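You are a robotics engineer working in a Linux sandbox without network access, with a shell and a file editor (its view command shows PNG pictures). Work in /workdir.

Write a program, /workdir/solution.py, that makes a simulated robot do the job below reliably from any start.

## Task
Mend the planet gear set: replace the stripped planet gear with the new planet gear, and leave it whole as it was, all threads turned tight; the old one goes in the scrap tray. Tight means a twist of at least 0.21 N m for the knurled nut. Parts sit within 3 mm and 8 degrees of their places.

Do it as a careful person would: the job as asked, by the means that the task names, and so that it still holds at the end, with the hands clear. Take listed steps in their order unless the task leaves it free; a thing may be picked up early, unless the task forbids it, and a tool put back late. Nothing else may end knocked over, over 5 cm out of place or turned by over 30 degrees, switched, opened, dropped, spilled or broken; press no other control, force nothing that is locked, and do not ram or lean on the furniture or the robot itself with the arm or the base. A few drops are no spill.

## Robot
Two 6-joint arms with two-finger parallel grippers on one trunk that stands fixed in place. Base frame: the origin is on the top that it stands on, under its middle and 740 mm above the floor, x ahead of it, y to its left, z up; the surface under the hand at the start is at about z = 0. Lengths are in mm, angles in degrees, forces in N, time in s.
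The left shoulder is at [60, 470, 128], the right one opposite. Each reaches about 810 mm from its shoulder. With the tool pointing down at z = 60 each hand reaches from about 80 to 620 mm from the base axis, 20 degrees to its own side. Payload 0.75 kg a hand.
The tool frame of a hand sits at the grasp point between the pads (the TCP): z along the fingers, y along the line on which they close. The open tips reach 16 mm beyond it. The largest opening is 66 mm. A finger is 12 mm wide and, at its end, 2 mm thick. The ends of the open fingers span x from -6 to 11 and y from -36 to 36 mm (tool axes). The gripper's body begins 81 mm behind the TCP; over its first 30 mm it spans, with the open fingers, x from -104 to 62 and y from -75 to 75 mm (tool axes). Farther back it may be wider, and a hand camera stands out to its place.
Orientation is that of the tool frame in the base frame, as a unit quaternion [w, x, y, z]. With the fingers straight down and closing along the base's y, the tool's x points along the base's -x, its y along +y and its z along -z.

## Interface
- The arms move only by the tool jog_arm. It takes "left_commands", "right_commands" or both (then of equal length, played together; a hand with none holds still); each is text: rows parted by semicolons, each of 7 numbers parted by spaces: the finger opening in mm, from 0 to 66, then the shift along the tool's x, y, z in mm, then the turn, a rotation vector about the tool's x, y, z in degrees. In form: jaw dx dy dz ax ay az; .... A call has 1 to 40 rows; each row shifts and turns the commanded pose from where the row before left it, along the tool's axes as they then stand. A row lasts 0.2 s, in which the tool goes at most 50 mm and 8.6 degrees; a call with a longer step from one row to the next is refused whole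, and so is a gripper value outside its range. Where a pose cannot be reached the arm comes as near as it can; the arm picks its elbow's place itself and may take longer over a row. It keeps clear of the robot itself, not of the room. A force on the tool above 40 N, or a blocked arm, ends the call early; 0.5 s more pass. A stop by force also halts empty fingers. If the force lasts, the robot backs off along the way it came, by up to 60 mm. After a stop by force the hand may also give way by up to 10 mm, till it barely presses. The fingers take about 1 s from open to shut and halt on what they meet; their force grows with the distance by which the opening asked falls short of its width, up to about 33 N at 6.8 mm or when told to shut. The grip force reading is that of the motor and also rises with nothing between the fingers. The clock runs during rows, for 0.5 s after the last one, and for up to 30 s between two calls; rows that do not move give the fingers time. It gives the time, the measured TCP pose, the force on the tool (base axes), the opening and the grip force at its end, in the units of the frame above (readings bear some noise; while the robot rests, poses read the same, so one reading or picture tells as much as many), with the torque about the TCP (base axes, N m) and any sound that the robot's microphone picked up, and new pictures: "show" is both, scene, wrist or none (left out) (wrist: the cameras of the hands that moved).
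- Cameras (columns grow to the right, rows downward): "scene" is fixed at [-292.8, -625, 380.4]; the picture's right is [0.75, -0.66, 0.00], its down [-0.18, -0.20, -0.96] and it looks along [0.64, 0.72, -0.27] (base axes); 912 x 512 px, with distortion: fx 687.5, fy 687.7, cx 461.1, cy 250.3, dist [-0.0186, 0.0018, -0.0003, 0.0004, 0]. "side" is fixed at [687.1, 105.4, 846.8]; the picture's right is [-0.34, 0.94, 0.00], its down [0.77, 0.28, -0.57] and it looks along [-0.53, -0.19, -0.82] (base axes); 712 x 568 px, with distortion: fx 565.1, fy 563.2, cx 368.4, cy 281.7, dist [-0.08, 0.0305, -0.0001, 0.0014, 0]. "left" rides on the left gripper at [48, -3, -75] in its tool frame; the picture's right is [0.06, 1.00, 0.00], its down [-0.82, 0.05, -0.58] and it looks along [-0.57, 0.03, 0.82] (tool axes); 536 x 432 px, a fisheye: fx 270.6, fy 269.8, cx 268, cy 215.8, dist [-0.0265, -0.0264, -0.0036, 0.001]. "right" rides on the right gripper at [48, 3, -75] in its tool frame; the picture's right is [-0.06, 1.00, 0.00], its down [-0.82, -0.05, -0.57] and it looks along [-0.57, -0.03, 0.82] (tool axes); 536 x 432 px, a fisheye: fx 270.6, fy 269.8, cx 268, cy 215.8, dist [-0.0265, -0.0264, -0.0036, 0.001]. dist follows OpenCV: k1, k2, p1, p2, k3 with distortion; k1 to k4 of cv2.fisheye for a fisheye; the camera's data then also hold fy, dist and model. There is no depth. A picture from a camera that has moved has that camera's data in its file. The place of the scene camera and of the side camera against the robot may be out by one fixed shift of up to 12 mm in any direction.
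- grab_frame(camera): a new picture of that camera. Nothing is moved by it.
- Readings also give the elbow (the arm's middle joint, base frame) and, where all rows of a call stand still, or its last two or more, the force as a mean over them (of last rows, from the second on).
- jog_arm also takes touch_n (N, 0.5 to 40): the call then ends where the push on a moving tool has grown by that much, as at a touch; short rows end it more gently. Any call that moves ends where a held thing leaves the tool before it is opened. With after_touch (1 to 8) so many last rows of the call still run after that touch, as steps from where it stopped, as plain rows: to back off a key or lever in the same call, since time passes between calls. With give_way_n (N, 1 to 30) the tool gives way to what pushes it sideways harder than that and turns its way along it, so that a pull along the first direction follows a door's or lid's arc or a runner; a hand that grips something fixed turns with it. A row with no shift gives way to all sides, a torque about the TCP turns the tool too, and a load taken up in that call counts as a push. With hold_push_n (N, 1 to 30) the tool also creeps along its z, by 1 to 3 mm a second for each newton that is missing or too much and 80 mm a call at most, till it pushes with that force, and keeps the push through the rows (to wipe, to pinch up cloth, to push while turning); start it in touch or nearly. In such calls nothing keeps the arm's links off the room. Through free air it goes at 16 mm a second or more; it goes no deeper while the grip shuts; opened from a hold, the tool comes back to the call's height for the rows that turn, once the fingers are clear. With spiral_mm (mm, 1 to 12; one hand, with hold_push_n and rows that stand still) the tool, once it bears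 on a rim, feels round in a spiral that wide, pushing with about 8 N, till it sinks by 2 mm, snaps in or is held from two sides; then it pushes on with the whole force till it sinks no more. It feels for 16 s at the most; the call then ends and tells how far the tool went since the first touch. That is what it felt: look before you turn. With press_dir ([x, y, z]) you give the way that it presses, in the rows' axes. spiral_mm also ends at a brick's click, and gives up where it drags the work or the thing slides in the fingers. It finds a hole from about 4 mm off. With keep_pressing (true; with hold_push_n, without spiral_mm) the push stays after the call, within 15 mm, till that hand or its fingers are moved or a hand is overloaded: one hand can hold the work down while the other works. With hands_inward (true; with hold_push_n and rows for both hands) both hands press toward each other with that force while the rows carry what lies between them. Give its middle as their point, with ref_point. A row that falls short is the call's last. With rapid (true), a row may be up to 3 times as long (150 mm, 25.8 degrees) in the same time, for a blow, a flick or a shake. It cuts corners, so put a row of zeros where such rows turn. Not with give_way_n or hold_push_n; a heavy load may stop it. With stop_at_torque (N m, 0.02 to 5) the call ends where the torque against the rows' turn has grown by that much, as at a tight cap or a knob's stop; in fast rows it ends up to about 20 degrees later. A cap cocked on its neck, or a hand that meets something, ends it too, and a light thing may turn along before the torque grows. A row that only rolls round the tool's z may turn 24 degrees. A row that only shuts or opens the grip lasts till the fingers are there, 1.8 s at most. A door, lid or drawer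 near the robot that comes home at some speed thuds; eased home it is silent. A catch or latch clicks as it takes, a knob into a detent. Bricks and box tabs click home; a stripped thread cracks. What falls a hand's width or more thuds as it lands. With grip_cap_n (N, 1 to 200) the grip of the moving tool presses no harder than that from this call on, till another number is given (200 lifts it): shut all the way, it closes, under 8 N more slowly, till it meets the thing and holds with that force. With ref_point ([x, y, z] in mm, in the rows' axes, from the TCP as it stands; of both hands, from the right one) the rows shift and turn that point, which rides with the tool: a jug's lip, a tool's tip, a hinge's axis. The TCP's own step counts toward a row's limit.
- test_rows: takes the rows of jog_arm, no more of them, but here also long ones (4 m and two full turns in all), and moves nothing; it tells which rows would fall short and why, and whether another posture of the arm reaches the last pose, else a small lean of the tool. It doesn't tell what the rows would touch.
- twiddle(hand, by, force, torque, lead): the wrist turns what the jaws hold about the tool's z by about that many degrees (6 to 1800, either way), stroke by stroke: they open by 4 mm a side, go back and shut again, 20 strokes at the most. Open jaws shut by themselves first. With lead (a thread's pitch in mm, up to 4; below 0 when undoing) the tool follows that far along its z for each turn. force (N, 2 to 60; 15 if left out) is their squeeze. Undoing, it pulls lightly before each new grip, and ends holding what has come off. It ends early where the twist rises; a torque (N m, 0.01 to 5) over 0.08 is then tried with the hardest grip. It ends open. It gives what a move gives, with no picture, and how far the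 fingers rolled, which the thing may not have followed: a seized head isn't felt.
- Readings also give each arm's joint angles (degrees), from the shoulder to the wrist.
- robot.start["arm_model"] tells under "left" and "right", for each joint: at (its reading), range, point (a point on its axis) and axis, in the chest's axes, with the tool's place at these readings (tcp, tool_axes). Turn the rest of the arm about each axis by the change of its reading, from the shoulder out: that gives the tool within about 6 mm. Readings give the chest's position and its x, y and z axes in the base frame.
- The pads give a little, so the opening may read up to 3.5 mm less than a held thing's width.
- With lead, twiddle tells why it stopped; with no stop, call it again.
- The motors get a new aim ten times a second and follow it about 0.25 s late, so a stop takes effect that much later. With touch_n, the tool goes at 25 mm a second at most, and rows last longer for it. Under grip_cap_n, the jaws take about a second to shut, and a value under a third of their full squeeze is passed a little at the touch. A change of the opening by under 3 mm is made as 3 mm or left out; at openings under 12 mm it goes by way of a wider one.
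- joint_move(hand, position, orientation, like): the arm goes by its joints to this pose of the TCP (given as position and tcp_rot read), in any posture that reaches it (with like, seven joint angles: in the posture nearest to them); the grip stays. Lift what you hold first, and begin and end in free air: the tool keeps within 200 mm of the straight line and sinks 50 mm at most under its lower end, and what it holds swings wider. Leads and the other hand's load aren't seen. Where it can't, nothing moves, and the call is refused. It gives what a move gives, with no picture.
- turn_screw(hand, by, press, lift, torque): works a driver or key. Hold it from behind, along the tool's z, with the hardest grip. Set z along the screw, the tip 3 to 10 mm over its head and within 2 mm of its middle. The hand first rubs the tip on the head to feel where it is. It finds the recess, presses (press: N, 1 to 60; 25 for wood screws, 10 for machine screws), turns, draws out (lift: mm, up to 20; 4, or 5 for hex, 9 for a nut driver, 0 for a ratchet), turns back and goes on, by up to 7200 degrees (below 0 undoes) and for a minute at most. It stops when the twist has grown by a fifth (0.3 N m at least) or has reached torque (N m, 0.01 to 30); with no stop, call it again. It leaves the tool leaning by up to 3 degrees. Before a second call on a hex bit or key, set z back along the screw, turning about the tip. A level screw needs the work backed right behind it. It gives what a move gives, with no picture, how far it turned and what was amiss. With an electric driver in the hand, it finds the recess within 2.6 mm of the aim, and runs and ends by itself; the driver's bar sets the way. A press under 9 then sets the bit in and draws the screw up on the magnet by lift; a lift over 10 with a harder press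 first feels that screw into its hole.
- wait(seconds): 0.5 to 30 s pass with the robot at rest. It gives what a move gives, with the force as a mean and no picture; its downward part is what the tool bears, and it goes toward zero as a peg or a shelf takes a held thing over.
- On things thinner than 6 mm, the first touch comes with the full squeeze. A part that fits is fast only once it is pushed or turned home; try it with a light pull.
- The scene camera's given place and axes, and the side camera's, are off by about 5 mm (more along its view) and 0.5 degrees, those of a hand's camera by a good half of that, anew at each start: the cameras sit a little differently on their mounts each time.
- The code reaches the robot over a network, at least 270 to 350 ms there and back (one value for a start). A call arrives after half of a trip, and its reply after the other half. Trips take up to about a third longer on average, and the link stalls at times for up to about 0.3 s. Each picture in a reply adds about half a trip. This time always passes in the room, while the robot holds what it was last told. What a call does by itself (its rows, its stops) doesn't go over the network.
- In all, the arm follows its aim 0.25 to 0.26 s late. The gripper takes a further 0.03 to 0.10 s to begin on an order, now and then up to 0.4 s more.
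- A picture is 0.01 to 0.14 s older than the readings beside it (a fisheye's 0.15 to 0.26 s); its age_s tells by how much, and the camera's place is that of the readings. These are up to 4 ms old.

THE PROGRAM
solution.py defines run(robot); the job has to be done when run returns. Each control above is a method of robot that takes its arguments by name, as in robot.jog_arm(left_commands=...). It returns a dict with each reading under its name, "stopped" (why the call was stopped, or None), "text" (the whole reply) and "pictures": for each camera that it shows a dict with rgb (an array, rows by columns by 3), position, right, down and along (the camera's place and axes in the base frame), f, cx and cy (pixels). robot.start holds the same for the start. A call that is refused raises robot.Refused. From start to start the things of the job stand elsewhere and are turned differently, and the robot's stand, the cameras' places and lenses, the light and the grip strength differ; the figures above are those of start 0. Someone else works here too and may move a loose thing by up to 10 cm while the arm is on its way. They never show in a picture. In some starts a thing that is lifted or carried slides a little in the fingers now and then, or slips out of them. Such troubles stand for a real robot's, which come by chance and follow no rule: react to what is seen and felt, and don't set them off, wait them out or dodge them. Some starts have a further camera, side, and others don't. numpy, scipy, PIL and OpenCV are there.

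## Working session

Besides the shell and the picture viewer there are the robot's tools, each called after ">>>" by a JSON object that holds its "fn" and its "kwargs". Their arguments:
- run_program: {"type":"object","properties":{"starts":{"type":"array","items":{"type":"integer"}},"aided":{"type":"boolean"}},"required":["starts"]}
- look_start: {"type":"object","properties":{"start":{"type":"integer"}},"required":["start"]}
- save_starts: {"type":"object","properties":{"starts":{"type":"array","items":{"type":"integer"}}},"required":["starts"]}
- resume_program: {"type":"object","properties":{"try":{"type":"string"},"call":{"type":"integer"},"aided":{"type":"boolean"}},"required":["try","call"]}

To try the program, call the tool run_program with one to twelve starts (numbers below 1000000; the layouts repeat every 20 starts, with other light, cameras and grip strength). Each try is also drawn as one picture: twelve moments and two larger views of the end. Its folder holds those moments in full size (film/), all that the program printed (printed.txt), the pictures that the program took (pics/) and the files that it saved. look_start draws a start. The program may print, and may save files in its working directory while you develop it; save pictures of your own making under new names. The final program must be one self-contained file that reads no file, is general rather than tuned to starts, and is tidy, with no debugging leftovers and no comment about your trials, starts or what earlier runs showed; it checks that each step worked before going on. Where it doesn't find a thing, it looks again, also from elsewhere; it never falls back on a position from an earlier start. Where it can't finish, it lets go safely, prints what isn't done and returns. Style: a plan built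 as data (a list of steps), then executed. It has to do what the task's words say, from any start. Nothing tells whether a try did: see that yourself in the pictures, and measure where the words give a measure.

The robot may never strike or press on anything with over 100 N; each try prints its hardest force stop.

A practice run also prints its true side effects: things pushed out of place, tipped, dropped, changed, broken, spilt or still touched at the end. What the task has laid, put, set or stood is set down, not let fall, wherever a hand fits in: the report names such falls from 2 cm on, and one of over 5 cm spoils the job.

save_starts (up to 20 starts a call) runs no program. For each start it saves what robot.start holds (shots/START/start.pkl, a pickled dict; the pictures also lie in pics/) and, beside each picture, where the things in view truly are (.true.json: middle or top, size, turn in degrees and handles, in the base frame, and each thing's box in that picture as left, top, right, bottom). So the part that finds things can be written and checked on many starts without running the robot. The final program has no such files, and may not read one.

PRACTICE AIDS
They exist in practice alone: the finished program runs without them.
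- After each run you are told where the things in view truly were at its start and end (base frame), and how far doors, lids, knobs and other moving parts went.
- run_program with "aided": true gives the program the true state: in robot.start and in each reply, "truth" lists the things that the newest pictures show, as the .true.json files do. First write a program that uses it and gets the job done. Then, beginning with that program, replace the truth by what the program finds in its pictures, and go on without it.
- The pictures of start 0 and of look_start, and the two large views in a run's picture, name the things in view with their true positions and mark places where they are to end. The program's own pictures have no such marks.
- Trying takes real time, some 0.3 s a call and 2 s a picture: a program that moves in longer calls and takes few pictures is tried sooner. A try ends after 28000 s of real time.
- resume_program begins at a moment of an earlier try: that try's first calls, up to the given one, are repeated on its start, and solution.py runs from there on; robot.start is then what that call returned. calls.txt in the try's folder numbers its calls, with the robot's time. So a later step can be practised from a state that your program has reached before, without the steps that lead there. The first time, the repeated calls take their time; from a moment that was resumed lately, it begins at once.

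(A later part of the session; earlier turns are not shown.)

```bash
cd /workdir && ls && wc -l src/*.py dev/*.py && cat build.sh out.sh && cat src/a_geom.py src/b_model.py
```

```text
build.sh
dev
out.sh
pics
runs
shots
solution.py
src
start0
v
   103 src/a_geom.py
   184 src/b_model.py
   243 src/c_vision.py
   226 src/d_arm.py
    29 src/d_arm0.py
   586 src/e_job.py
   135 dev/b_model_D.py
   182 dev/c_vision_old.py
    18 dev/cam.py
    40 dev/exp1.py
   128 dev/exp2.py
    55 dev/fing.py
    36 dev/kin.py
    25 dev/lib.py
     6 dev/m.py
    10 dev/mont.py
    74 dev/rec.py
  2080 total
cd /workdir; cat src/a_geom.py src/b_model.py src/c_vision.py src/d_arm.py src/e_job.py dev/rec.py $1 > solution.py
cd /workdir; cut -c1-${2:-200} $(ls -dt runs/*start${1}/ | head -1)trace.txt
"""Mends a planet gear set: strips it down, swaps the stripped gear for the new one and builds it up again.

The parts are found and followed by laying simple solid models on the pictures. The bolted-down gear set
also serves as the landmark against which the arms' readings are corrected.
Lengths are in mm and angles in degrees; a pose is a 4 x 4 matrix in the base frame.
"""
import itertools
from collections import namedtuple
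from functools import cached_property

import cv2
import numpy as np
from numpy.linalg import inv, norm
from scipy.ndimage import binary_opening, distance_transform_edt, gaussian_filter1d, maximum_filter
from scipy.spatial.transform import Rotation

# ---------------------------------------------------------------- geometry


def frame(rotation=np.eye(3), position=(0, 0, 0)):
    pose = np.eye(4)
    pose[:3, :3], pose[:3, 3] = rotation, position
    return pose


def shift(x=0.0, y=0.0, z=0.0):
    return frame(position=(x, y, z))


def raised(pose, by):
    return shift(z=by) @ pose


def at_height(pose, height):
    return raised(pose, height - pose[2, 3])


def turn(vector):
    return Rotation.from_rotvec(np.array(vector, float), degrees=True).as_matrix()


def turn_of(rotation):
    return Rotation.from_matrix(rotation[:3, :3]).as_rotvec(degrees=True)


def yawed(angle):
    return frame(turn((0, 0, angle)))


def yaw_of(pose):
    return np.degrees(np.arctan2(-pose[0, 1], pose[1, 1]))


def tilt_of(pose):
    return np.degrees(np.arccos(min(1.0, abs(pose[2, 2]))))


def levelled(pose):
    return shift(*pose[:3, 3]) @ yawed(yaw_of(pose))


def bearing(vector):
    return np.degrees(np.arctan2(vector[1], vector[0]))


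def wrap(angle, period=360.0):
    return (angle + period / 2) % period - period / 2


def carry(pose, points):
    return np.asarray(points, float) @ pose[:3, :3].T + pose[:3, 3]


def nudged(pose, step):
    """The pose shifted by step[:3] and turned about its own origin by step[3:]."""
    return frame(turn(step[3:]) @ pose[:3, :3], pose[:3, 3] + step[:3])


def gap(goal, pose):
    """The step that nudges pose onto goal."""
    return np.r_[goal[:3, 3] - pose[:3, 3], turn_of(goal[:3, :3] @ pose[:3, :3].T)]


def spread(doubts, pose=np.eye(4)):
    """The covariance of a step that is in doubt by so much along and about the axes of a pose."""
    axes = np.kron(np.eye(2), pose[:3, :3])
    return axes * np.square(doubts) @ axes.T


def apart(one, other):
    """The level distance between two poses."""
    return norm(one[:2, 3] - other[:2, 3])


def unit(vectors):
    return vectors / (norm(vectors, axis=-1, keepdims=True) + 1e-9)


def round_about(angles):
    """Level unit vectors at these angles (radians)."""
    return np.stack([np.cos(angles), np.sin(angles)], -1)


# ---------------------------------------------------------------- the parts

# Rough colours: only the direction of the change from one surface to the next is used.
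PAINT = {
    "bench": (100, 155, 120), "plate": (40, 62, 92), "steel": (205, 205, 205), "race": (87, 87, 87),
    "carrier": (105, 102, 102), "black": (20, 20, 22), "flank": (30, 48, 40), "seal": (170, 50, 40),
    "cream": (230, 220, 198), "cream teeth": (100, 115, 90), "brown": (145, 85, 40), "brown teeth": (50, 60, 40),
    "blue": (55, 100, 175), "navy": (30, 55, 100), "gold": (190, 145, 40), "brass": (130, 95, 15),
    "nut": (180, 180, 178), "knurl": (75, 105, 88), "red": (170, 50, 40),
}
# Hues that the pixels are sorted into, as the logarithms of red and of blue over green.
TINTS = {"green": (-0.45, -0.23), "pale": (0.03, -0.06), "blue": (-0.48, 0.38), "yellow": (0.22, -0.8),
         "brown": (0.42, -0.47), "red": (0.75, -0.15)}

# An upright cylinder (size: its radius) or block (size: half its length and width, and its turn).
Solid = namedtuple("Solid", "x y size foot top face wall toothed", defaults=(None, False))
PIN_CIRCLE = 34.0
PIN_ANGLES = (0, 120, 240)
PINS = PIN_CIRCLE * round_about(np.radians(PIN_ANGLES))
TEETH = 28
TOOTH_RADII = (22.5, 21.0, 19.3)  # at the tip, halfway up and at the root


def mark(x, y, radius, height, paint, layer=1):
    """A patch on a top face; higher layers cover lower ones."""
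    return Solid(x, y, radius, height, height + 0.01 * layer, paint)


def placed(solids, x, y, z):
    return [s._replace(x=s.x + x, y=s.y + y, foot=s.foot + z, top=s.top + z) for s in solids]


def carrier_solids():
    solids = [Solid(0, 0, (55.8, 55.8, 0), 0, 8.1, "plate", "plate"), Solid(0, 0, 40, 8.1, 32, "black", "black"),
              Solid(0, 0, 49, 32, 44.4, "carrier", "flank"),
              mark(0, 0, 47, 44.4, "black"), mark(0, 0, 45.4, 44.4, "carrier", 2),
              Solid(0, 0, 8.5, 44.4, 61, None), Solid(0, 0, 6, 61, 94, None)]
    for x, y in itertools.product((-46, 46), repeat=2):
        solids += [Solid(x, y, 6.4, 8.1, 9.3, "steel", "plate"), Solid(x, y, 4.6, 9.3, 13, None)]
    for x, y in PINS:
        solids += [Solid(x, y, 8.1, 44.4, 46, "gold", "carrier"),
                   Solid(x, y, 4, 46, 59.5, None), Solid(x, y, 2.5, 59.5, 66.5, None)]
    return solids


def gear_solids(paint, toothed=True):
    return [Solid(0, 0, TOOTH_RADII[0 if toothed else 1], 0, 14, paint, paint + " teeth", toothed),
            mark(0, 0, 10.86, 14, "race"), mark(0, 0, 9.29, 14, "seal", 2), mark(0, 0, 6.93, 14, "race", 3)]


def retainer_solids():
    solids = [Solid(0, 0, 12, 0, 12, "blue", "navy"), mark(0, 0, 6.5, 12, None)]
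    for (x, y), angle in zip(PINS, PIN_ANGLES):
        solids += [Solid(x / 2, y / 2, (PIN_CIRCLE / 2, 6.05, angle), 0, 3, "blue", "navy"),
                   Solid(x, y, 7.85, 0, 3, "blue", "navy"), mark(x, y, 3.2, 3, None)]
    return solids


def collar_solids():
    return [Solid(0, 0, 10.5, 0.7, 9.5, "brass", "brass"), mark(0, 0, 6.5, 9.5, None)]


def nut_solids():
    return [Solid(0, 0, 14.75, 0, 11, "nut", "knurl"), mark(0, 0, 6.25, 11, "flank")]


def gear_set_solids():
    gears = [solid for x, y in PINS for solid in placed(gear_solids("cream", False), x, y, 46)]
    stack = placed(retainer_solids(), 0, 0, 61) + placed(collar_solids(), 0, 0, 73) + placed(nut_solids(), 0, 0, 84)
    return carrier_solids() + gears + stack


def tray_solids():
    solids = [Solid(0, 0, (52, 67, 0), 0, 4, "red", "red")]
    for side, (reach, half, foot, top) in itertools.product((-1, 1), ((52, 1, 4, 31), (60, 4, 31, 35))):
        solids += [Solid(side * (reach - half), 0, (half, reach + 12, 0), foot, top, "red", "red"),
                   Solid(0, side * (reach + 15 - half), (reach - 3, half, 0), foot, top, "red", "red")]
    return solids


class Shape:
    """Solids that move as one, with points along their rims. A paint of None hides but is not looked for."""

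    def __init__(self, solids):
        self.solids = solids
        self.height = max(s.top for s in solids)
        self.toothed = solids[0].toothed
        self.paints = np.array([[PAINT.get(p, (np.nan,) * 3) for p in (s.wall, s.face)] for s in solids])
        rims = [(np.c_[xy, np.full(len(xy), z)], np.c_[out, np.zeros(len(xy))],
                 np.full(len(xy), index), np.full(len(xy), upper))
                for index, solid in enumerate(solids) if solid.face
                for xy, out in [self.outline(solid)]
                for z, upper in ((solid.top, 1), (solid.foot, 0)) if upper or (solid.wall and not solid.toothed)]
        self.points, self.outward, self.owner, self.upper = map(np.concatenate, zip(*rims))
        self.radius = norm(self.points[:, :2], axis=1).max()

    @staticmethod
    def outline(solid):
        """Points round a solid, seen from above, and the outward direction at each."""
        middle = np.array([solid.x, solid.y])
        if solid.toothed:
            tip, half, root = TOOTH_RADII
            radius, lean = np.tile([(tip, half, root, half), (0, 1.2, 0, -1.2)], TEETH)
            angles = np.linspace(0, 2 * np.pi, 4 * TEETH, endpoint=False)
            return radius[:, None] * round_about(angles), round_about(angles + lean)
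        if np.isscalar(solid.size):
            out = round_about(np.linspace(0, 2 * np.pi, 12 * int(1.4 + solid.size / 5.3), endpoint=False))
            return middle + solid.size * out, out
        half, axes = solid.size[:2], turn((0, 0, solid.size[2]))[:2, :2].T
        sides = [(middle + sign * half[k] * axes[k] + along * half[1 - k] * axes[1 - k], sign * axes[k])
                 for k in (0, 1) for sign in (-1, 1) for along in np.linspace(-0.9, 0.9, int(half[1 - k] / 1.83))]
        return tuple(map(np.array, zip(*sides)))

    def hit(self, eye, rays):
        """For each ray: how far off it meets this shape, which solid, and whether on its top."""
        def slab(low, high, start, way):
            a, b = (low - start) / (way + 1e-12), (high - start) / (way + 1e-12)
            return np.minimum(a, b), np.maximum(a, b)

        flat = rays[:, :2]
        square = (flat ** 2).sum(1) + 1e-18
        ranges, tops = [], []
        for solid in self.solids:
            start = eye[:2] - (solid.x, solid.y)
            if np.isscalar(solid.size):
                middle = -(flat @ start) / square
                chord = middle ** 2 - (start @ start - solid.size ** 2) / square
                half = np.sign(chord) * np.sqrt(abs(chord))
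                enter, leave = middle - half, middle + half
            else:
                axes = turn((0, 0, solid.size[2]))[:2, :2].T
                (a, b), (c, d) = (slab(-h, h, start @ axis, flat @ axis) for h, axis in zip(solid.size, axes))
                enter, leave = np.maximum(a, c), np.minimum(b, d)
            above, below = slab(solid.foot, solid.top, eye[2], rays[:, 2])
            first = np.maximum(enter, above)
            ranges.append(np.where((first < np.minimum(leave, below)) & (first > 0), first, np.inf))
            tops.append(above > enter)
            if solid.toothed:
                x, y = (start + flat * above[:, None]).T
                phase = abs(wrap(np.arctan2(y, x) * TEETH / (2 * np.pi), 1))
                tops[-1] &= np.hypot(x, y) < np.interp(phase, (0.12, 0.25, 0.33), TOOTH_RADII)
        which, each = np.argmin(ranges, 0), np.arange(len(rays))
        return np.array(ranges)[which, each], which, np.array(tops)[which, each].astype(int)


# How a thing looks: its shape, the hues of its main face, and the turn after which it looks the same again.
Looks = namedtuple("Looks", "shape tints period")
SOUND_GEAR = Looks(Shape(gear_solids("cream")), ("pale",), 360 / TEETH)
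LOOKS = {
    "gear set": Looks(Shape(gear_set_solids()), ("blue",), 360),
    "carrier": Looks(Shape(carrier_solids()), ("blue",), 360),
    "second gear": SOUND_GEAR, "third gear": SOUND_GEAR, "new gear": SOUND_GEAR,
    "old gear": Looks(Shape(gear_solids("brown")), ("brown", "yellow"), 360 / TEETH),
    "retainer": Looks(Shape(retainer_solids()), ("blue",), 120),
    "collar": Looks(Shape(collar_solids()), ("yellow", "brown"), 0),
    "nut": Looks(Shape(nut_solids()), ("pale",), 0),
    "tray": Looks(Shape(tray_solids()), ("red",), 180),
}

# How a part is handled: the height of its seat, the top of the pin or stud that it slides on, its width in
# the fingers, how far over its foot the fingertips hold it, and how far along the tool's x its axis then lies.
Part = namedtuple("Part", "seat entry width tips offset")
GEAR = Part(46.0, 67.0, 43.0, 3.0, 2.0)
PARTS = {"old gear": GEAR, "new gear": GEAR, "retainer": Part(61.0, 96.0, 23.0, 5.0, 2.0),
         "collar": Part(73.5, 96.0, 20.0, 2.0, 2.0), "nut": Part(83.5, 96.0, 29.0, 2.0, 0.0)}
THREAD_PITCH = 1.5
THREAD_START = 92.3  # the height of the nut's foot where its thread takes hold

# A finger's outline as the hand's camera sees it (tool axes, y from the pad outward).
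FINGER = np.array([(17.2, 21.7, -30), (7.9, 2.15, 16), (7.9, 0, 16), (-1.9, 0, 16), (-18.6, 4.6, -30)])
FINGER_ROOT = np.array([(-32, 8, -66), (0, 60, -66), (28, 60, -40), (22, 22, -36)])
# Cuts through a finger: z, from x, to x, thickness.
FINGER_CUTS = ((16, -3, 9, 2), (6, -6, 11, 7), (-10, -12, 14, 14), (-30, -19, 18, 22), (-50, -28, 26, 42))


def hand_points(opening):
    """Points on the underside of the hand, in tool axes."""
    fingers = [(x, side * (opening / 2 + y), z) for z, back, front, thick in FINGER_CUTS for side in (1, -1)
               for x in np.linspace(back, front, 4) for y in np.linspace(0, thick, 3)]
    camera = itertools.product((30, 50, 70), (-20, 0, 20), (-60,))
    body = itertools.product(np.linspace(-104, 62, 9), np.linspace(-75, 75, 9), (-81,))
    return np.array([*fingers, *camera, *body], float)
```

```bash
cd /workdir && cat src/c_vision.py
```

```text
# ---------------------------------------------------------------- seeing

Edges = namedtuple("Edges", "points tangents contrast")
Fit = namedtuple("Fit", "pose support count covariance")


class View:
    """One picture and its lens."""

    def __init__(self, picture):
        self.rgb = picture["rgb"].astype(np.float32)
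        self.focal = np.array([picture["f"], picture.get("fy", picture["f"])])
        self.centre = np.array([picture["cx"], picture["cy"]])
        self.dist = np.array(picture.get("dist", np.zeros(5)), float)
        self.fisheye = picture.get("model") == "fisheye"
        axes = np.c_[picture["right"], picture["down"], picture["along"]]
        self.pose = frame(Rotation.from_matrix(axes).as_matrix(), picture["position"])
        self.open = np.zeros(self.rgb.shape[:2], np.uint8)
        self.open[3:-3, 3:-3] = 1
        if self.fisheye:
            rows, columns = np.indices(self.open.shape)
            self.open[np.hypot(columns - self.centre[0], rows - self.centre[1]) > 0.97 * self.centre[0]] = 0

    def bend(self, angle):
        """Distance from the picture's middle, in focal lengths, of a ray at this angle to the axis."""
        if self.fisheye:
            return angle * np.polyval(np.r_[self.dist[3::-1], 1], angle ** 2)
        slope = np.tan(np.minimum(angle, 0.9))
        return slope * np.polyval(np.r_[self.dist[[4, 1, 0]], 1], slope ** 2)

    def pixels(self, points):
        seen = carry(inv(self.pose), points)
        off = np.hypot(seen[..., :1], seen[..., 1:2]) + 1e-9
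        angle = np.minimum(np.arctan2(off, seen[..., 2:]), 1.45)
        return self.centre + self.focal * seen[..., :2] * (self.bend(angle) / off)

    def rays(self, pixels):
        flat = (pixels - self.centre) / self.focal
        angles = np.linspace(0, 1.45 if self.fisheye else 0.9, 800)
        angle = np.interp(norm(flat, axis=-1, keepdims=True), self.bend(angles), angles)
        return np.concatenate([unit(flat) * np.sin(angle), np.cos(angle)], -1) @ self.pose[:3, :3].T

    def ground(self, pixels, height):
        """Where these pixels lie on a level plane."""
        rays, eye = self.rays(np.asarray(pixels, float)), self.pose[:3, 3]
        return eye + rays * (height - eye[2]) / np.minimum(rays[..., 2:], -1e-3)

    def pixel_size(self, point):
        return norm(point - self.pose[:3, 3]) / self.focal[0]

    def sample(self, pixels, image):
        grid = pixels.astype(np.float32).reshape(len(pixels), -1, 2)
        blend = cv2.INTER_NEAREST if image.dtype == np.uint8 else cv2.INTER_LINEAR
        return cv2.remap(image, grid, None, blend).reshape(pixels.shape[:-1] + image.shape[2:])

    def shows(self, pixels):
        return self.sample(pixels, self.open) > 0

    def hide_fingers(self, tool, opening):
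        for side in (1, -1):
            outline = (np.r_[FINGER, FINGER_ROOT, FINGER[:1]] + (0, opening / 2, 0)) * (1, side, 1)
            dense = np.concatenate([np.linspace(a, b, 6) for a, b in zip(outline, outline[1:])])
            polygon = [self.pixels(carry(tool, dense)).round().astype(np.int32)]
            cv2.fillPoly(self.open, polygon, 0)
            cv2.polylines(self.open, polygon, True, 0, 7)

    @cached_property
    def hues(self):
        """Each pixel's place in TINTS, or -1 where it is too dark; the bench shows the colour cast."""
        smooth = cv2.GaussianBlur(self.rgb, (0, 0), 0.8) + 8
        tint = np.log(smooth[..., ::2] / smooth[..., 1:2])
        bench = (norm(tint - TINTS["green"], axis=2) < 0.25) & (smooth[..., 1] > 70)
        if bench.any():
            tint = tint - np.median(tint[bench], axis=0) + TINTS["green"]
        hues = np.argmin([norm(tint - centre, axis=2) for centre in TINTS.values()], axis=0)
        return np.where(smooth.max(2) < np.where(hues < 2, 68, 36), -1, hues)

    def tinted(self, *tints):
        return np.isin(self.hues, [list(TINTS).index(tint) for tint in tints]) * self.open

    @cached_property
    def slopes(self):
        """The picture's change along its rows and its columns, evened out in strength."""
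        blurred = cv2.GaussianBlur(self.rgb, (0, 0), 1.5)
        slopes = [cv2.Sobel(blurred, cv2.CV_32F, *order, scale=1 / 8) for order in ((1, 0), (0, 1))]
        size = np.sqrt((slopes[0] ** 2 + slopes[1] ** 2).sum(2, keepdims=True)) + 5
        return [slope / size * self.open[..., None] for slope in slopes]

    def trace(self, pixels, scene):
        """What each pixel shows of a list of (shape, pose): the entry, its solid, top or not, the colour."""
        rays, count = self.rays(pixels), len(pixels)
        nearest, paint = np.full(count, np.inf), np.tile(np.array(PAINT["bench"], float), (count, 1))
        entry, solid, upper = np.full((3, count), -1)
        for index, (shape, pose) in enumerate(scene):
            reach, which, top = shape.hit(carry(inv(pose), self.pose[:3, 3]), rays @ pose[:3, :3])
            won = reach < nearest
            nearest[won], entry[won], solid[won], upper[won] = reach[won], index, which[won], top[won]
            paint[won] = shape.paints[which[won], top[won]]
        return entry, solid, upper, paint

    def across(self, points, tangents):
        """Pixels of points on an edge, and the edge's normals there."""
        pixels = self.pixels(points)
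        return pixels, unit((self.pixels(points + 0.1 * tangents) - pixels)[:, ::-1] * (-1, 1))

    def phased(self, shape, pose):
        """The pose, for a gear turned so that its teeth fall on those in the picture."""
        if not shape.toothed:
            return pose
        angles = np.linspace(0, 2 * np.pi, 6 * TEETH, endpoint=False)
        ring = np.c_[TOOTH_RADII[1] * round_about(angles), np.full(len(angles), shape.height)]
        pixels = self.pixels(carry(pose, ring))
        red = self.sample(pixels, self.rgb)[:, 0]
        wave = (red - gaussian_filter1d(red, 4, mode="wrap")) * self.shows(pixels) @ np.exp(1j * TEETH * angles)
        return pose @ yawed(np.angle(wave, deg=True) / TEETH)

    def edges(self, wanted, others):
        """The rims of the wanted (shape, pose) entries that should show, and the change of colour at each."""
        wanted = [(shape, self.phased(shape, pose)) for shape, pose in wanted]
        rims = [(carry(pose, shape.points), np.cross((0, 0, 1), shape.outward) @ pose[:3, :3].T,
                 np.full(len(shape.owner), index), shape.owner, shape.upper)
                for index, (shape, pose) in enumerate(wanted)]
        points, tangents, entry, owner, upper = map(np.concatenate, zip(*rims))
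        pixels, normals = self.across(points, tangents)
        traced = self.trace(np.concatenate([pixels + k * normals for k in (-0.2, -1.0, 1.0)]), wanted + others)
        own, inside, outside = zip(*(np.split(t, 3) for t in traced))
        contrast = np.nan_to_num(outside[3] - inside[3])
        keep = (own[0] == entry) & (own[1] == owner) & (own[2] == upper) & (norm(contrast, axis=1) > 50)
        keep &= ((inside[2] == upper) | (upper == 0)) & self.shows(pixels)
        return Edges(points[keep], tangents[keep], unit(contrast[keep]))

    def scan(self, edges, reach):
        """Looks across each edge, up to reach pixels; gives the three best places and their strengths."""
        pixels, normals = self.across(edges.points, edges.tangents)
        ticks = np.arange(-int(2 * reach) - 5, int(2 * reach) + 6)
        grid = (pixels[:, None, None] + normals[:, None, None] * ticks[:, None, None] / 2
                + (normals[:, ::-1] * (1, -1))[:, None, None] * np.linspace(-1, 1, 3)[:, None])
        profile = (self.sample(grid, self.rgb).mean(2) * edges.contrast[:, None]).sum(2)
        slope = gaussian_filter1d(profile, 1.4, axis=1, order=1)
        before, here, after = slope[:, 3:-5], slope[:, 4:-4], slope[:, 5:-3]
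        offset = (ticks[4:-4] + 0.5 * (before - after) / np.minimum(before - 2 * here + after, -1e-6)) / 2
        peaks = np.where((here >= before) & (here > after) & (here > 1.2) & (abs(offset) < reach + 1), here, 0)
        best = np.argsort(-peaks, axis=1)[:, :3]
        strength, offset = np.take_along_axis(peaks, best, 1), np.take_along_axis(offset, best, 1)
        places = (pixels * normals).sum(1)[:, None] + np.where(strength > 0, offset, 1e3)
        return normals, places, strength / (strength[:, :1] + 1.5)

    def search(self, edges, pose, span, yaws=(0,), heights=(0,)):
        """The level shift (up to span mm), turn and lift of a pose under which its edges match best."""
        if len(edges.points) < 12:
            return pose
        points, tangents, contrast = (values[::1 + len(values) // 200] for values in edges)
        pitch = max(2.2 * self.pixel_size(points.mean(0)), span / 60)
        ticks = pitch * np.arange(-int(span / pitch), int(span / pitch) + 1)
        shifts = np.array([(x, y, 0) for x in ticks for y in ticks if np.hypot(x, y) <= span])
        best = (-np.inf, pose)
        for yaw, height in itertools.product(yaws, heights):
            turned = nudged(pose, np.r_[0, 0, height, 0, 0, yaw])
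            moved = carry(turned @ inv(pose), points)
            normals = self.across(moved, tangents @ turn((0, 0, yaw)).T)[1]
            pixels = self.pixels(moved + shifts[:, None])
            match = sum(np.einsum("spc,pc->sp", self.sample(pixels, slope), contrast * normals[:, [k]])
                        for k, slope in enumerate(self.slopes))
            score = (match * abs(match)).mean(1)
            if score.max() > best[0]:
                best = (score.max(), shift(*shifts[score.argmax()]) @ turned)
        return best[1]

    def align(self, edges_at, start, expected, doubt, reaches=(6, 4, 2.5, 2)):
        """Moves a pose till its edges lie on the picture's; doubt (a covariance) ties it to the expected one."""
        pose, prior = start, inv(doubt)
        for reach in reaches:
            edges = edges_at(pose)
            if len(edges.points) < 10:
                return Fit(expected, 0.0, 0, doubt)
            normals, places, strength = self.scan(edges, reach)
            own = carry(inv(pose), edges.points)

            def along(candidate):
                return (self.pixels(carry(candidate, own)) * normals).sum(1)

            slopes = np.array([along(nudged(pose, 0.05 * e)) - along(pose) for e in np.eye(6)]).T / 0.05
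            for width in np.geomspace(0.7 * reach, max(0.6, 0.25 * reach), 6):
                misses = places - along(pose)[:, None]
                weights = strength / (1 + (misses / width) ** 2) ** 2
                miss, weight = (np.take_along_axis(a, weights.argmax(1)[:, None], 1)[:, 0] for a in (misses, weights))
                weighted = slopes.T * weight / 0.8 ** 2
                firmness = weighted @ slopes + prior
                pose = nudged(pose, np.linalg.solve(firmness, weighted @ miss + prior @ gap(expected, pose)))
        good = abs(miss) < 1
        self.debug = (self.pixels(carry(pose, own)), normals, miss, good)  # DEV
        return Fit(pose, good.mean(), good.sum(), inv(firmness))

    def likeness(self, looks, pose, others):
        """From 0 to 1: how far a thing's face has its hue here, and the bench around it that of the bench."""
        outline = self.pixels(carry(pose, looks.shape.points * (1.3, 1.3, 1)))
        pixels = np.array(list(itertools.product(*np.linspace(outline.min(0), outline.max(0), 40).T)))
        entry, _, _, paint = self.trace(pixels, [(looks.shape, pose)] + others)
        face = self.shows(pixels) & (entry == 0) & (paint == looks.shape.paints[0, 1]).all(1)
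        bench = self.shows(pixels) & (entry < 0)
        hued, green = (self.sample(pixels, self.tinted(*tints)) for tints in (looks.tints, ["green"]))
        return min(hued[face].sum() / (face.sum() + 5), 1.3 * (green[bench].sum() + 60) / (bench.sum() + 60))

    def patches(self, looks):
        """Where on the bench there are patches of a thing's hue and of about its size, the likeliest first."""
        stats, middles = cv2.connectedComponentsWithStats(self.tinted(*looks.tints))[2:]
        found = []
        for (_, _, width, height, area), middle in zip(stats[1:], middles[1:]):
            place = self.ground(middle, looks.shape.solids[0].top * 0.8)
            share = max(width, height) * self.pixel_size(place) / (2 * looks.shape.radius)
            if area > 15 and 0.25 < share < 2.5 and place[0] > -50 and norm(place) < 700:
                found.append((abs(np.log(share)), tuple(place[:2])))
        return [place for _, place in sorted(found)[:10]]

    def recognise(self, looks, guess, span, others):
        """The pose of a thing that lies level within span mm of the guess, or None."""
        def edges_at(pose):
            return self.edges([(looks.shape, pose)], others)

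        twists = np.unique(min(looks.period, 30) * np.linspace(-0.4, 0.4, 5))
        fits = []
        for yaw in np.arange(0, max(looks.period, 1), 30):
            start = guess @ yawed(wrap(yaw, max(looks.period, 1)))
            start = self.search(edges_at(start), start, span, twists)
            fits.append(self.align(edges_at, start, start, spread((10, 10, 1.5, 0.7, 0.7, 10)), (4, 2.5, 2)))
            if fits[-1].support > 0.85 and fits[-1].count > 40:
                break
        fit = max(fits, key=lambda f: f.support * f.count / (f.count + 10))
        if fit.support > 0.55 and fit.count >= 15 and self.likeness(looks, fit.pose, others) > 0.45:
            return fit.pose
        return None


def finger_edges(tool, opening):
    points, tangents = [], []
    for side, (first, last, count) in itertools.product((1, -1), ((0, 1, 16), (2, 3, 8), (3, 4, 16))):
        a, b = (FINGER[[first, last]] + (0, opening / 2, 0)) * (1, side, 1)
        points += [a + (b - a) * k for k in np.linspace(0.15, 0.88, count)]
        tangents += [side * unit(b - a)] * count
    contrast = unit(np.subtract(PAINT["bench"], PAINT["black"]))
    return Edges(carry(tool, points), np.array(tangents) @ tool[:3, :3].T, np.tile(contrast, (len(points), 1)))
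```

```bash
cd /workdir && cat src/d_arm.py
```

```text
# ---------------------------------------------------------------- the arms

DOWN = frame(np.diag([-1.0, 1.0, -1.0]))
WIDE = 66.0
TIP = 16.0
ROLL_LIMIT = 160.0


class Trouble(Exception):
    """A step did not work out."""


class Chain:
    """The joints of one arm."""

    def __init__(self, start, hand):
        model, chest = start["arm_model"][hand], frame(np.transpose(start["chest axes"]), start["chest position"])
        self.used = [k for k, (low, high) in enumerate(model["range"]) if high > low]
        self.zero = np.array(model["at"])[self.used]
        self.points = carry(chest, model["point"])[self.used]
        self.axes = unit(np.array(model["axis"])[self.used] @ chest[:3, :3].T)
        self.tool = chest @ frame(np.transpose(model["tool_axes"]), model["tcp"])
        self.tool[:3, :3] = Rotation.from_matrix(self.tool[:3, :3]).as_matrix()
        self.shoulder, elbow, wrist = self.points[[1, 2, 4]]
        self.length = norm(elbow - self.shoulder) + norm(wrist - elbow)
        self.hand_length = norm(self.tool[:3, 3] - wrist)

    def forward(self, joints):
        """The tool's pose, and how it changes with each degree of each joint."""
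        link, axes, points = np.eye(4), [], []
        for axis, point, rotation in zip(self.axes, self.points, turn(self.axes * (joints - self.zero)[:, None])):
            axes.append(link[:3, :3] @ axis)
            points.append(carry(link, point))
            link = link @ frame(rotation, point - rotation @ point)
        tool = link @ self.tool
        return tool, np.c_[np.radians(np.cross(axes, tool[:3, 3] - points)), axes].T

    def inverse(self, pose, joints):
        for _ in range(80):
            tool, slopes = self.forward(joints)
            miss = gap(pose, tool)
            if abs(miss).max() < 0.005:
                return joints
            step = np.linalg.lstsq(slopes, miss, rcond=1e-4)[0]
            joints = joints + step / max(1, abs(step).max() / 10)
        raise Trouble("a place is out of the arm's reach")


class Arm:
    """One arm, with what it has learnt of its friction and of the error in its readings."""

    def __init__(self, robot, hand):
        self.robot, self.hand, self.chain = robot, hand, Chain(robot.start, hand)
        self.jaw = WIDE
        self.aim = None  # the commanded pose, where known
        self.mount = None  # the camera's pose in the tool frame
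        self.sighting = None  # the readings when the tool's true pose was last seen
        self.lags = []
        self.errors, self.doubt = np.zeros(31), np.eye(31)
        self.note(robot.start)

    def note(self, reply):
        w, x, y, z = reply[self.hand + "_tcp_rot"]
        self.reply, self.opening = reply, reply[self.hand + "_opening"]
        self.read = frame(Rotation.from_quat([x, y, z, w]).as_matrix(), reply[self.hand + "_position"])
        self.joints = self.chain.inverse(self.read, np.array(reply[self.hand + "_joint angles"])[self.chain.used])

    def error_terms(self, joints):
        """The readings' error is taken as a constant, joint offsets, a drift with position and a turn of it all."""
        tool, slopes = self.chain.forward(joints)
        offset = tool[:3, 3] - (200, 0, 100)
        drift = np.kron(offset / 100, np.diag([0.8] * 3 + [0.3] * 3))
        swing = np.r_[np.radians(np.cross((0, 0, 1), offset)), 0, 0, 1]
        return np.c_[np.diag([12.0] * 3 + [4.0] * 3), 0.7 * slopes, drift, swing]

    def learn(self, pose, covariance):
        """Takes in a sighting of where the tool truly is (a Kalman filter's update)."""
        if self.sighting is not None:
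            self.doubt[:6, :6] += np.eye(6) * 0.05 ** 2 * (0.1 + norm(gap(self.read, self.sighting)) / 100)
        terms, noise = self.error_terms(self.joints), 6 * covariance + spread([0.15] * 3 + [0.12] * 3)
        gain = self.doubt @ terms.T @ inv(terms @ self.doubt @ terms.T + noise)
        self.errors = self.errors + gain @ (gap(pose, self.read) - terms @ self.errors)
        self.doubt = self.doubt - gain @ terms @ self.doubt
        self.sighting = self.read

    @property
    def pose(self):
        return nudged(self.read, self.error_terms(self.joints) @ self.errors)

    @property
    def twist(self):
        """The torque against a clockwise turn, in N m."""
        return self.reply[self.hand + "_torque"][2]

    def heading(self, pose):
        """The yaw of the hand there, with its wrist unrolled."""
        return bearing(pose[:3, 3] - self.chain.shoulder)

    def roll_at(self, pose):
        return wrap(yaw_of(pose) - self.heading(pose))

    def strain(self, pose):
        """The share of its length that the arm needs for this place, with the fingers down."""
        return norm(pose[:3, 3] + (0, 0, self.chain.hand_length) - self.chain.shoulder) / self.chain.length

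    def reaches(self, pose):
        return self.strain(pose) < 0.965 and norm(pose[:2, 3] - self.chain.shoulder[:2]) > 140

    def joints_for(self, pose):
        joints = self.joints
        for _ in range(3):
            joints = wrap(self.chain.inverse(nudged(pose, -self.error_terms(joints) @ self.errors), joints))
        return joints

    def stretch(self, joints):
        return norm((self.chain.forward(joints)[0][:3, 3] - self.chain.shoulder)[:2]) / 460

    @staticmethod
    def usual_lead(stretch):
        return np.array([(-0.2, -2.55 * stretch, -0.65, -0.07, -0.3, -0.2),
                         (0.2, 0.5 - 0.8 * stretch, 0.2, 0.07, 0.22, 0.2)])

    def lead(self, joints, ways):
        """How far each joint's command has to run ahead when it turns up (1), down (-1) or rests (0)."""
        stretch = self.stretch(joints)
        total, weight = np.zeros((2, 6)), np.full((2, 6), 0.4)
        for age, (then, turned, surplus) in enumerate(reversed(self.lags[-80:])):
            share = 0.93 ** age * np.exp(-0.5 * ((then - stretch) / 0.15) ** 2) * np.array([turned < 0, turned > 0])
            total, weight = total + share * surplus, weight + share
        down, up = self.usual_lead(stretch) + total / weight
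        return (up + down) / 2 + ways * (up - down) / 2

    def relax(self):
        """Commands the pose at which the arm rests, so that it presses on nothing and the command is known."""
        aim = self.chain.forward(self.joints + self.lead(self.joints, 0))[0]
        x, y, z, w = Rotation.from_matrix(aim[:3, :3]).as_quat()
        self.note(self.robot.joint_move(hand=self.hand, position=aim[:3, 3].tolist(), orientation=[w, x, y, z],
                                        like=self.reply[self.hand + "_joint angles"]))
        self.aim = aim
        self.went_through()

    def went_through(self):
        """False after a stop on torque; any other stop is trouble."""
        reason = self.reply["stopped"]
        if reason:
            self.aim = None
            if "torque" not in reason:
                raise Trouble(reason)
        return not reason

    def play(self, aims, rest=1, **options):
        """Steps the command through these poses, a row each."""
        rows = []
        for aim in aims:
            step = inv(self.aim) @ aim
            rows.append([self.jaw, *step[:3, 3], *turn_of(step)])
            self.aim = aim
        rows += [[self.jaw] + [0] * 6] * rest
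        for first in range(0, len(rows), 40):
            text = "; ".join(" ".join(f"{value:.4f}" for value in row) for row in rows[first:first + 40])
            self.note(self.robot.jog_arm(**{self.hand + "_commands": text}, **options))
            if not self.went_through():
                return False
        return True

    def move(self, goal, pace=25.0, free=True):
        """Goes straight to a true pose, at pace mm a row. A free move touches nothing, and shows the friction."""
        if self.aim is None:
            self.relax()
        first, last = self.joints, self.joints_for(goal)
        start, end = (self.chain.forward(joints)[0][:3, 3] for joints in (first, last))
        count = int(np.ceil(max(1.5 * norm(end - start) / pace, abs(last - first)[[0, 3, 5]].sum() / 4.5,
                                abs((last - first)[[1, 2, 4]].sum()) / 3, 2)))
        path = [first]
        for share in (1 - np.cos(np.linspace(0, np.pi, count + 1)[1:])) / 2:
            between = first + share * (last - first)
            rotation = self.chain.forward(between)[0][:3, :3]
            path.append(self.chain.inverse(frame(rotation, start + share * (end - start)), between))
        ways = np.clip(np.diff(path, axis=0) * count / 0.03, -1, 1)
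        commands = [joints + self.lead(joints, way) for joints, way in zip(path, [ways[0], *ways])]
        self.play([self.chain.forward(joints)[0] for joints in commands])
        if free:
            turned = np.trunc(ways[-1]) * ((self.joints - first) * ways[-1] > 0.08)
            usual = self.usual_lead(self.stretch(last))
            surplus = commands[-1] - self.joints - np.where(turned > 0, usual[1], usual[0])
            self.lags.append((self.stretch(last), turned, np.clip(surplus, -1, 1)))

    def is_at(self, goal, within):
        miss = gap(goal, self.pose)
        return norm(miss[:2]) < within and abs(miss[2]) < 1.5 * within and norm(miss[3:5]) < 1.5 * within

    def settle(self, goal, within=0.8):
        """Goes to a pose, and a few times again till it is this near."""
        for _ in range(4):
            self.move(goal, pace=8)
            if self.is_at(goal, within):
                break

    def roll(self, angle, rise=0.0, pace=22.0, **options):
        """Turns the last joint alone, anticlockwise from above; says whether it got there."""
        if self.aim is None:
            self.relax()
        joints = self.chain.inverse(raised(self.aim, rise), self.joints)
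        way = np.eye(6)[5] * np.sign(self.chain.forward(joints)[1][5, 5])
        angles = np.linspace(0, angle, int(np.ceil(abs(angle) / pace)) + 1)
        return self.play([self.chain.forward(joints + way * a)[0] for a in angles], **options)

    def set_jaw(self, opening):
        self.jaw = opening
        self.play([], rest=3)

    def view(self):
        """A picture from the hand. In the first one, the fingers show how the camera sits."""
        view = View(self.robot.grab_frame(camera=self.hand)["pictures"][self.hand])
        mount = self.mount
        if mount is None:
            fit = view.align(lambda tool: finger_edges(tool, self.opening), self.read, self.read,
                             spread([3] * 3 + [0.25] * 3), (24, 18, 12, 6, 3, 2))
            mount = inv(self.read) @ view.pose
            if fit.support > 0.8:
                mount = self.mount = inv(fit.pose) @ view.pose
        view.pose = self.pose @ mount
        view.hide_fingers(self.pose, self.opening)
        return view
```

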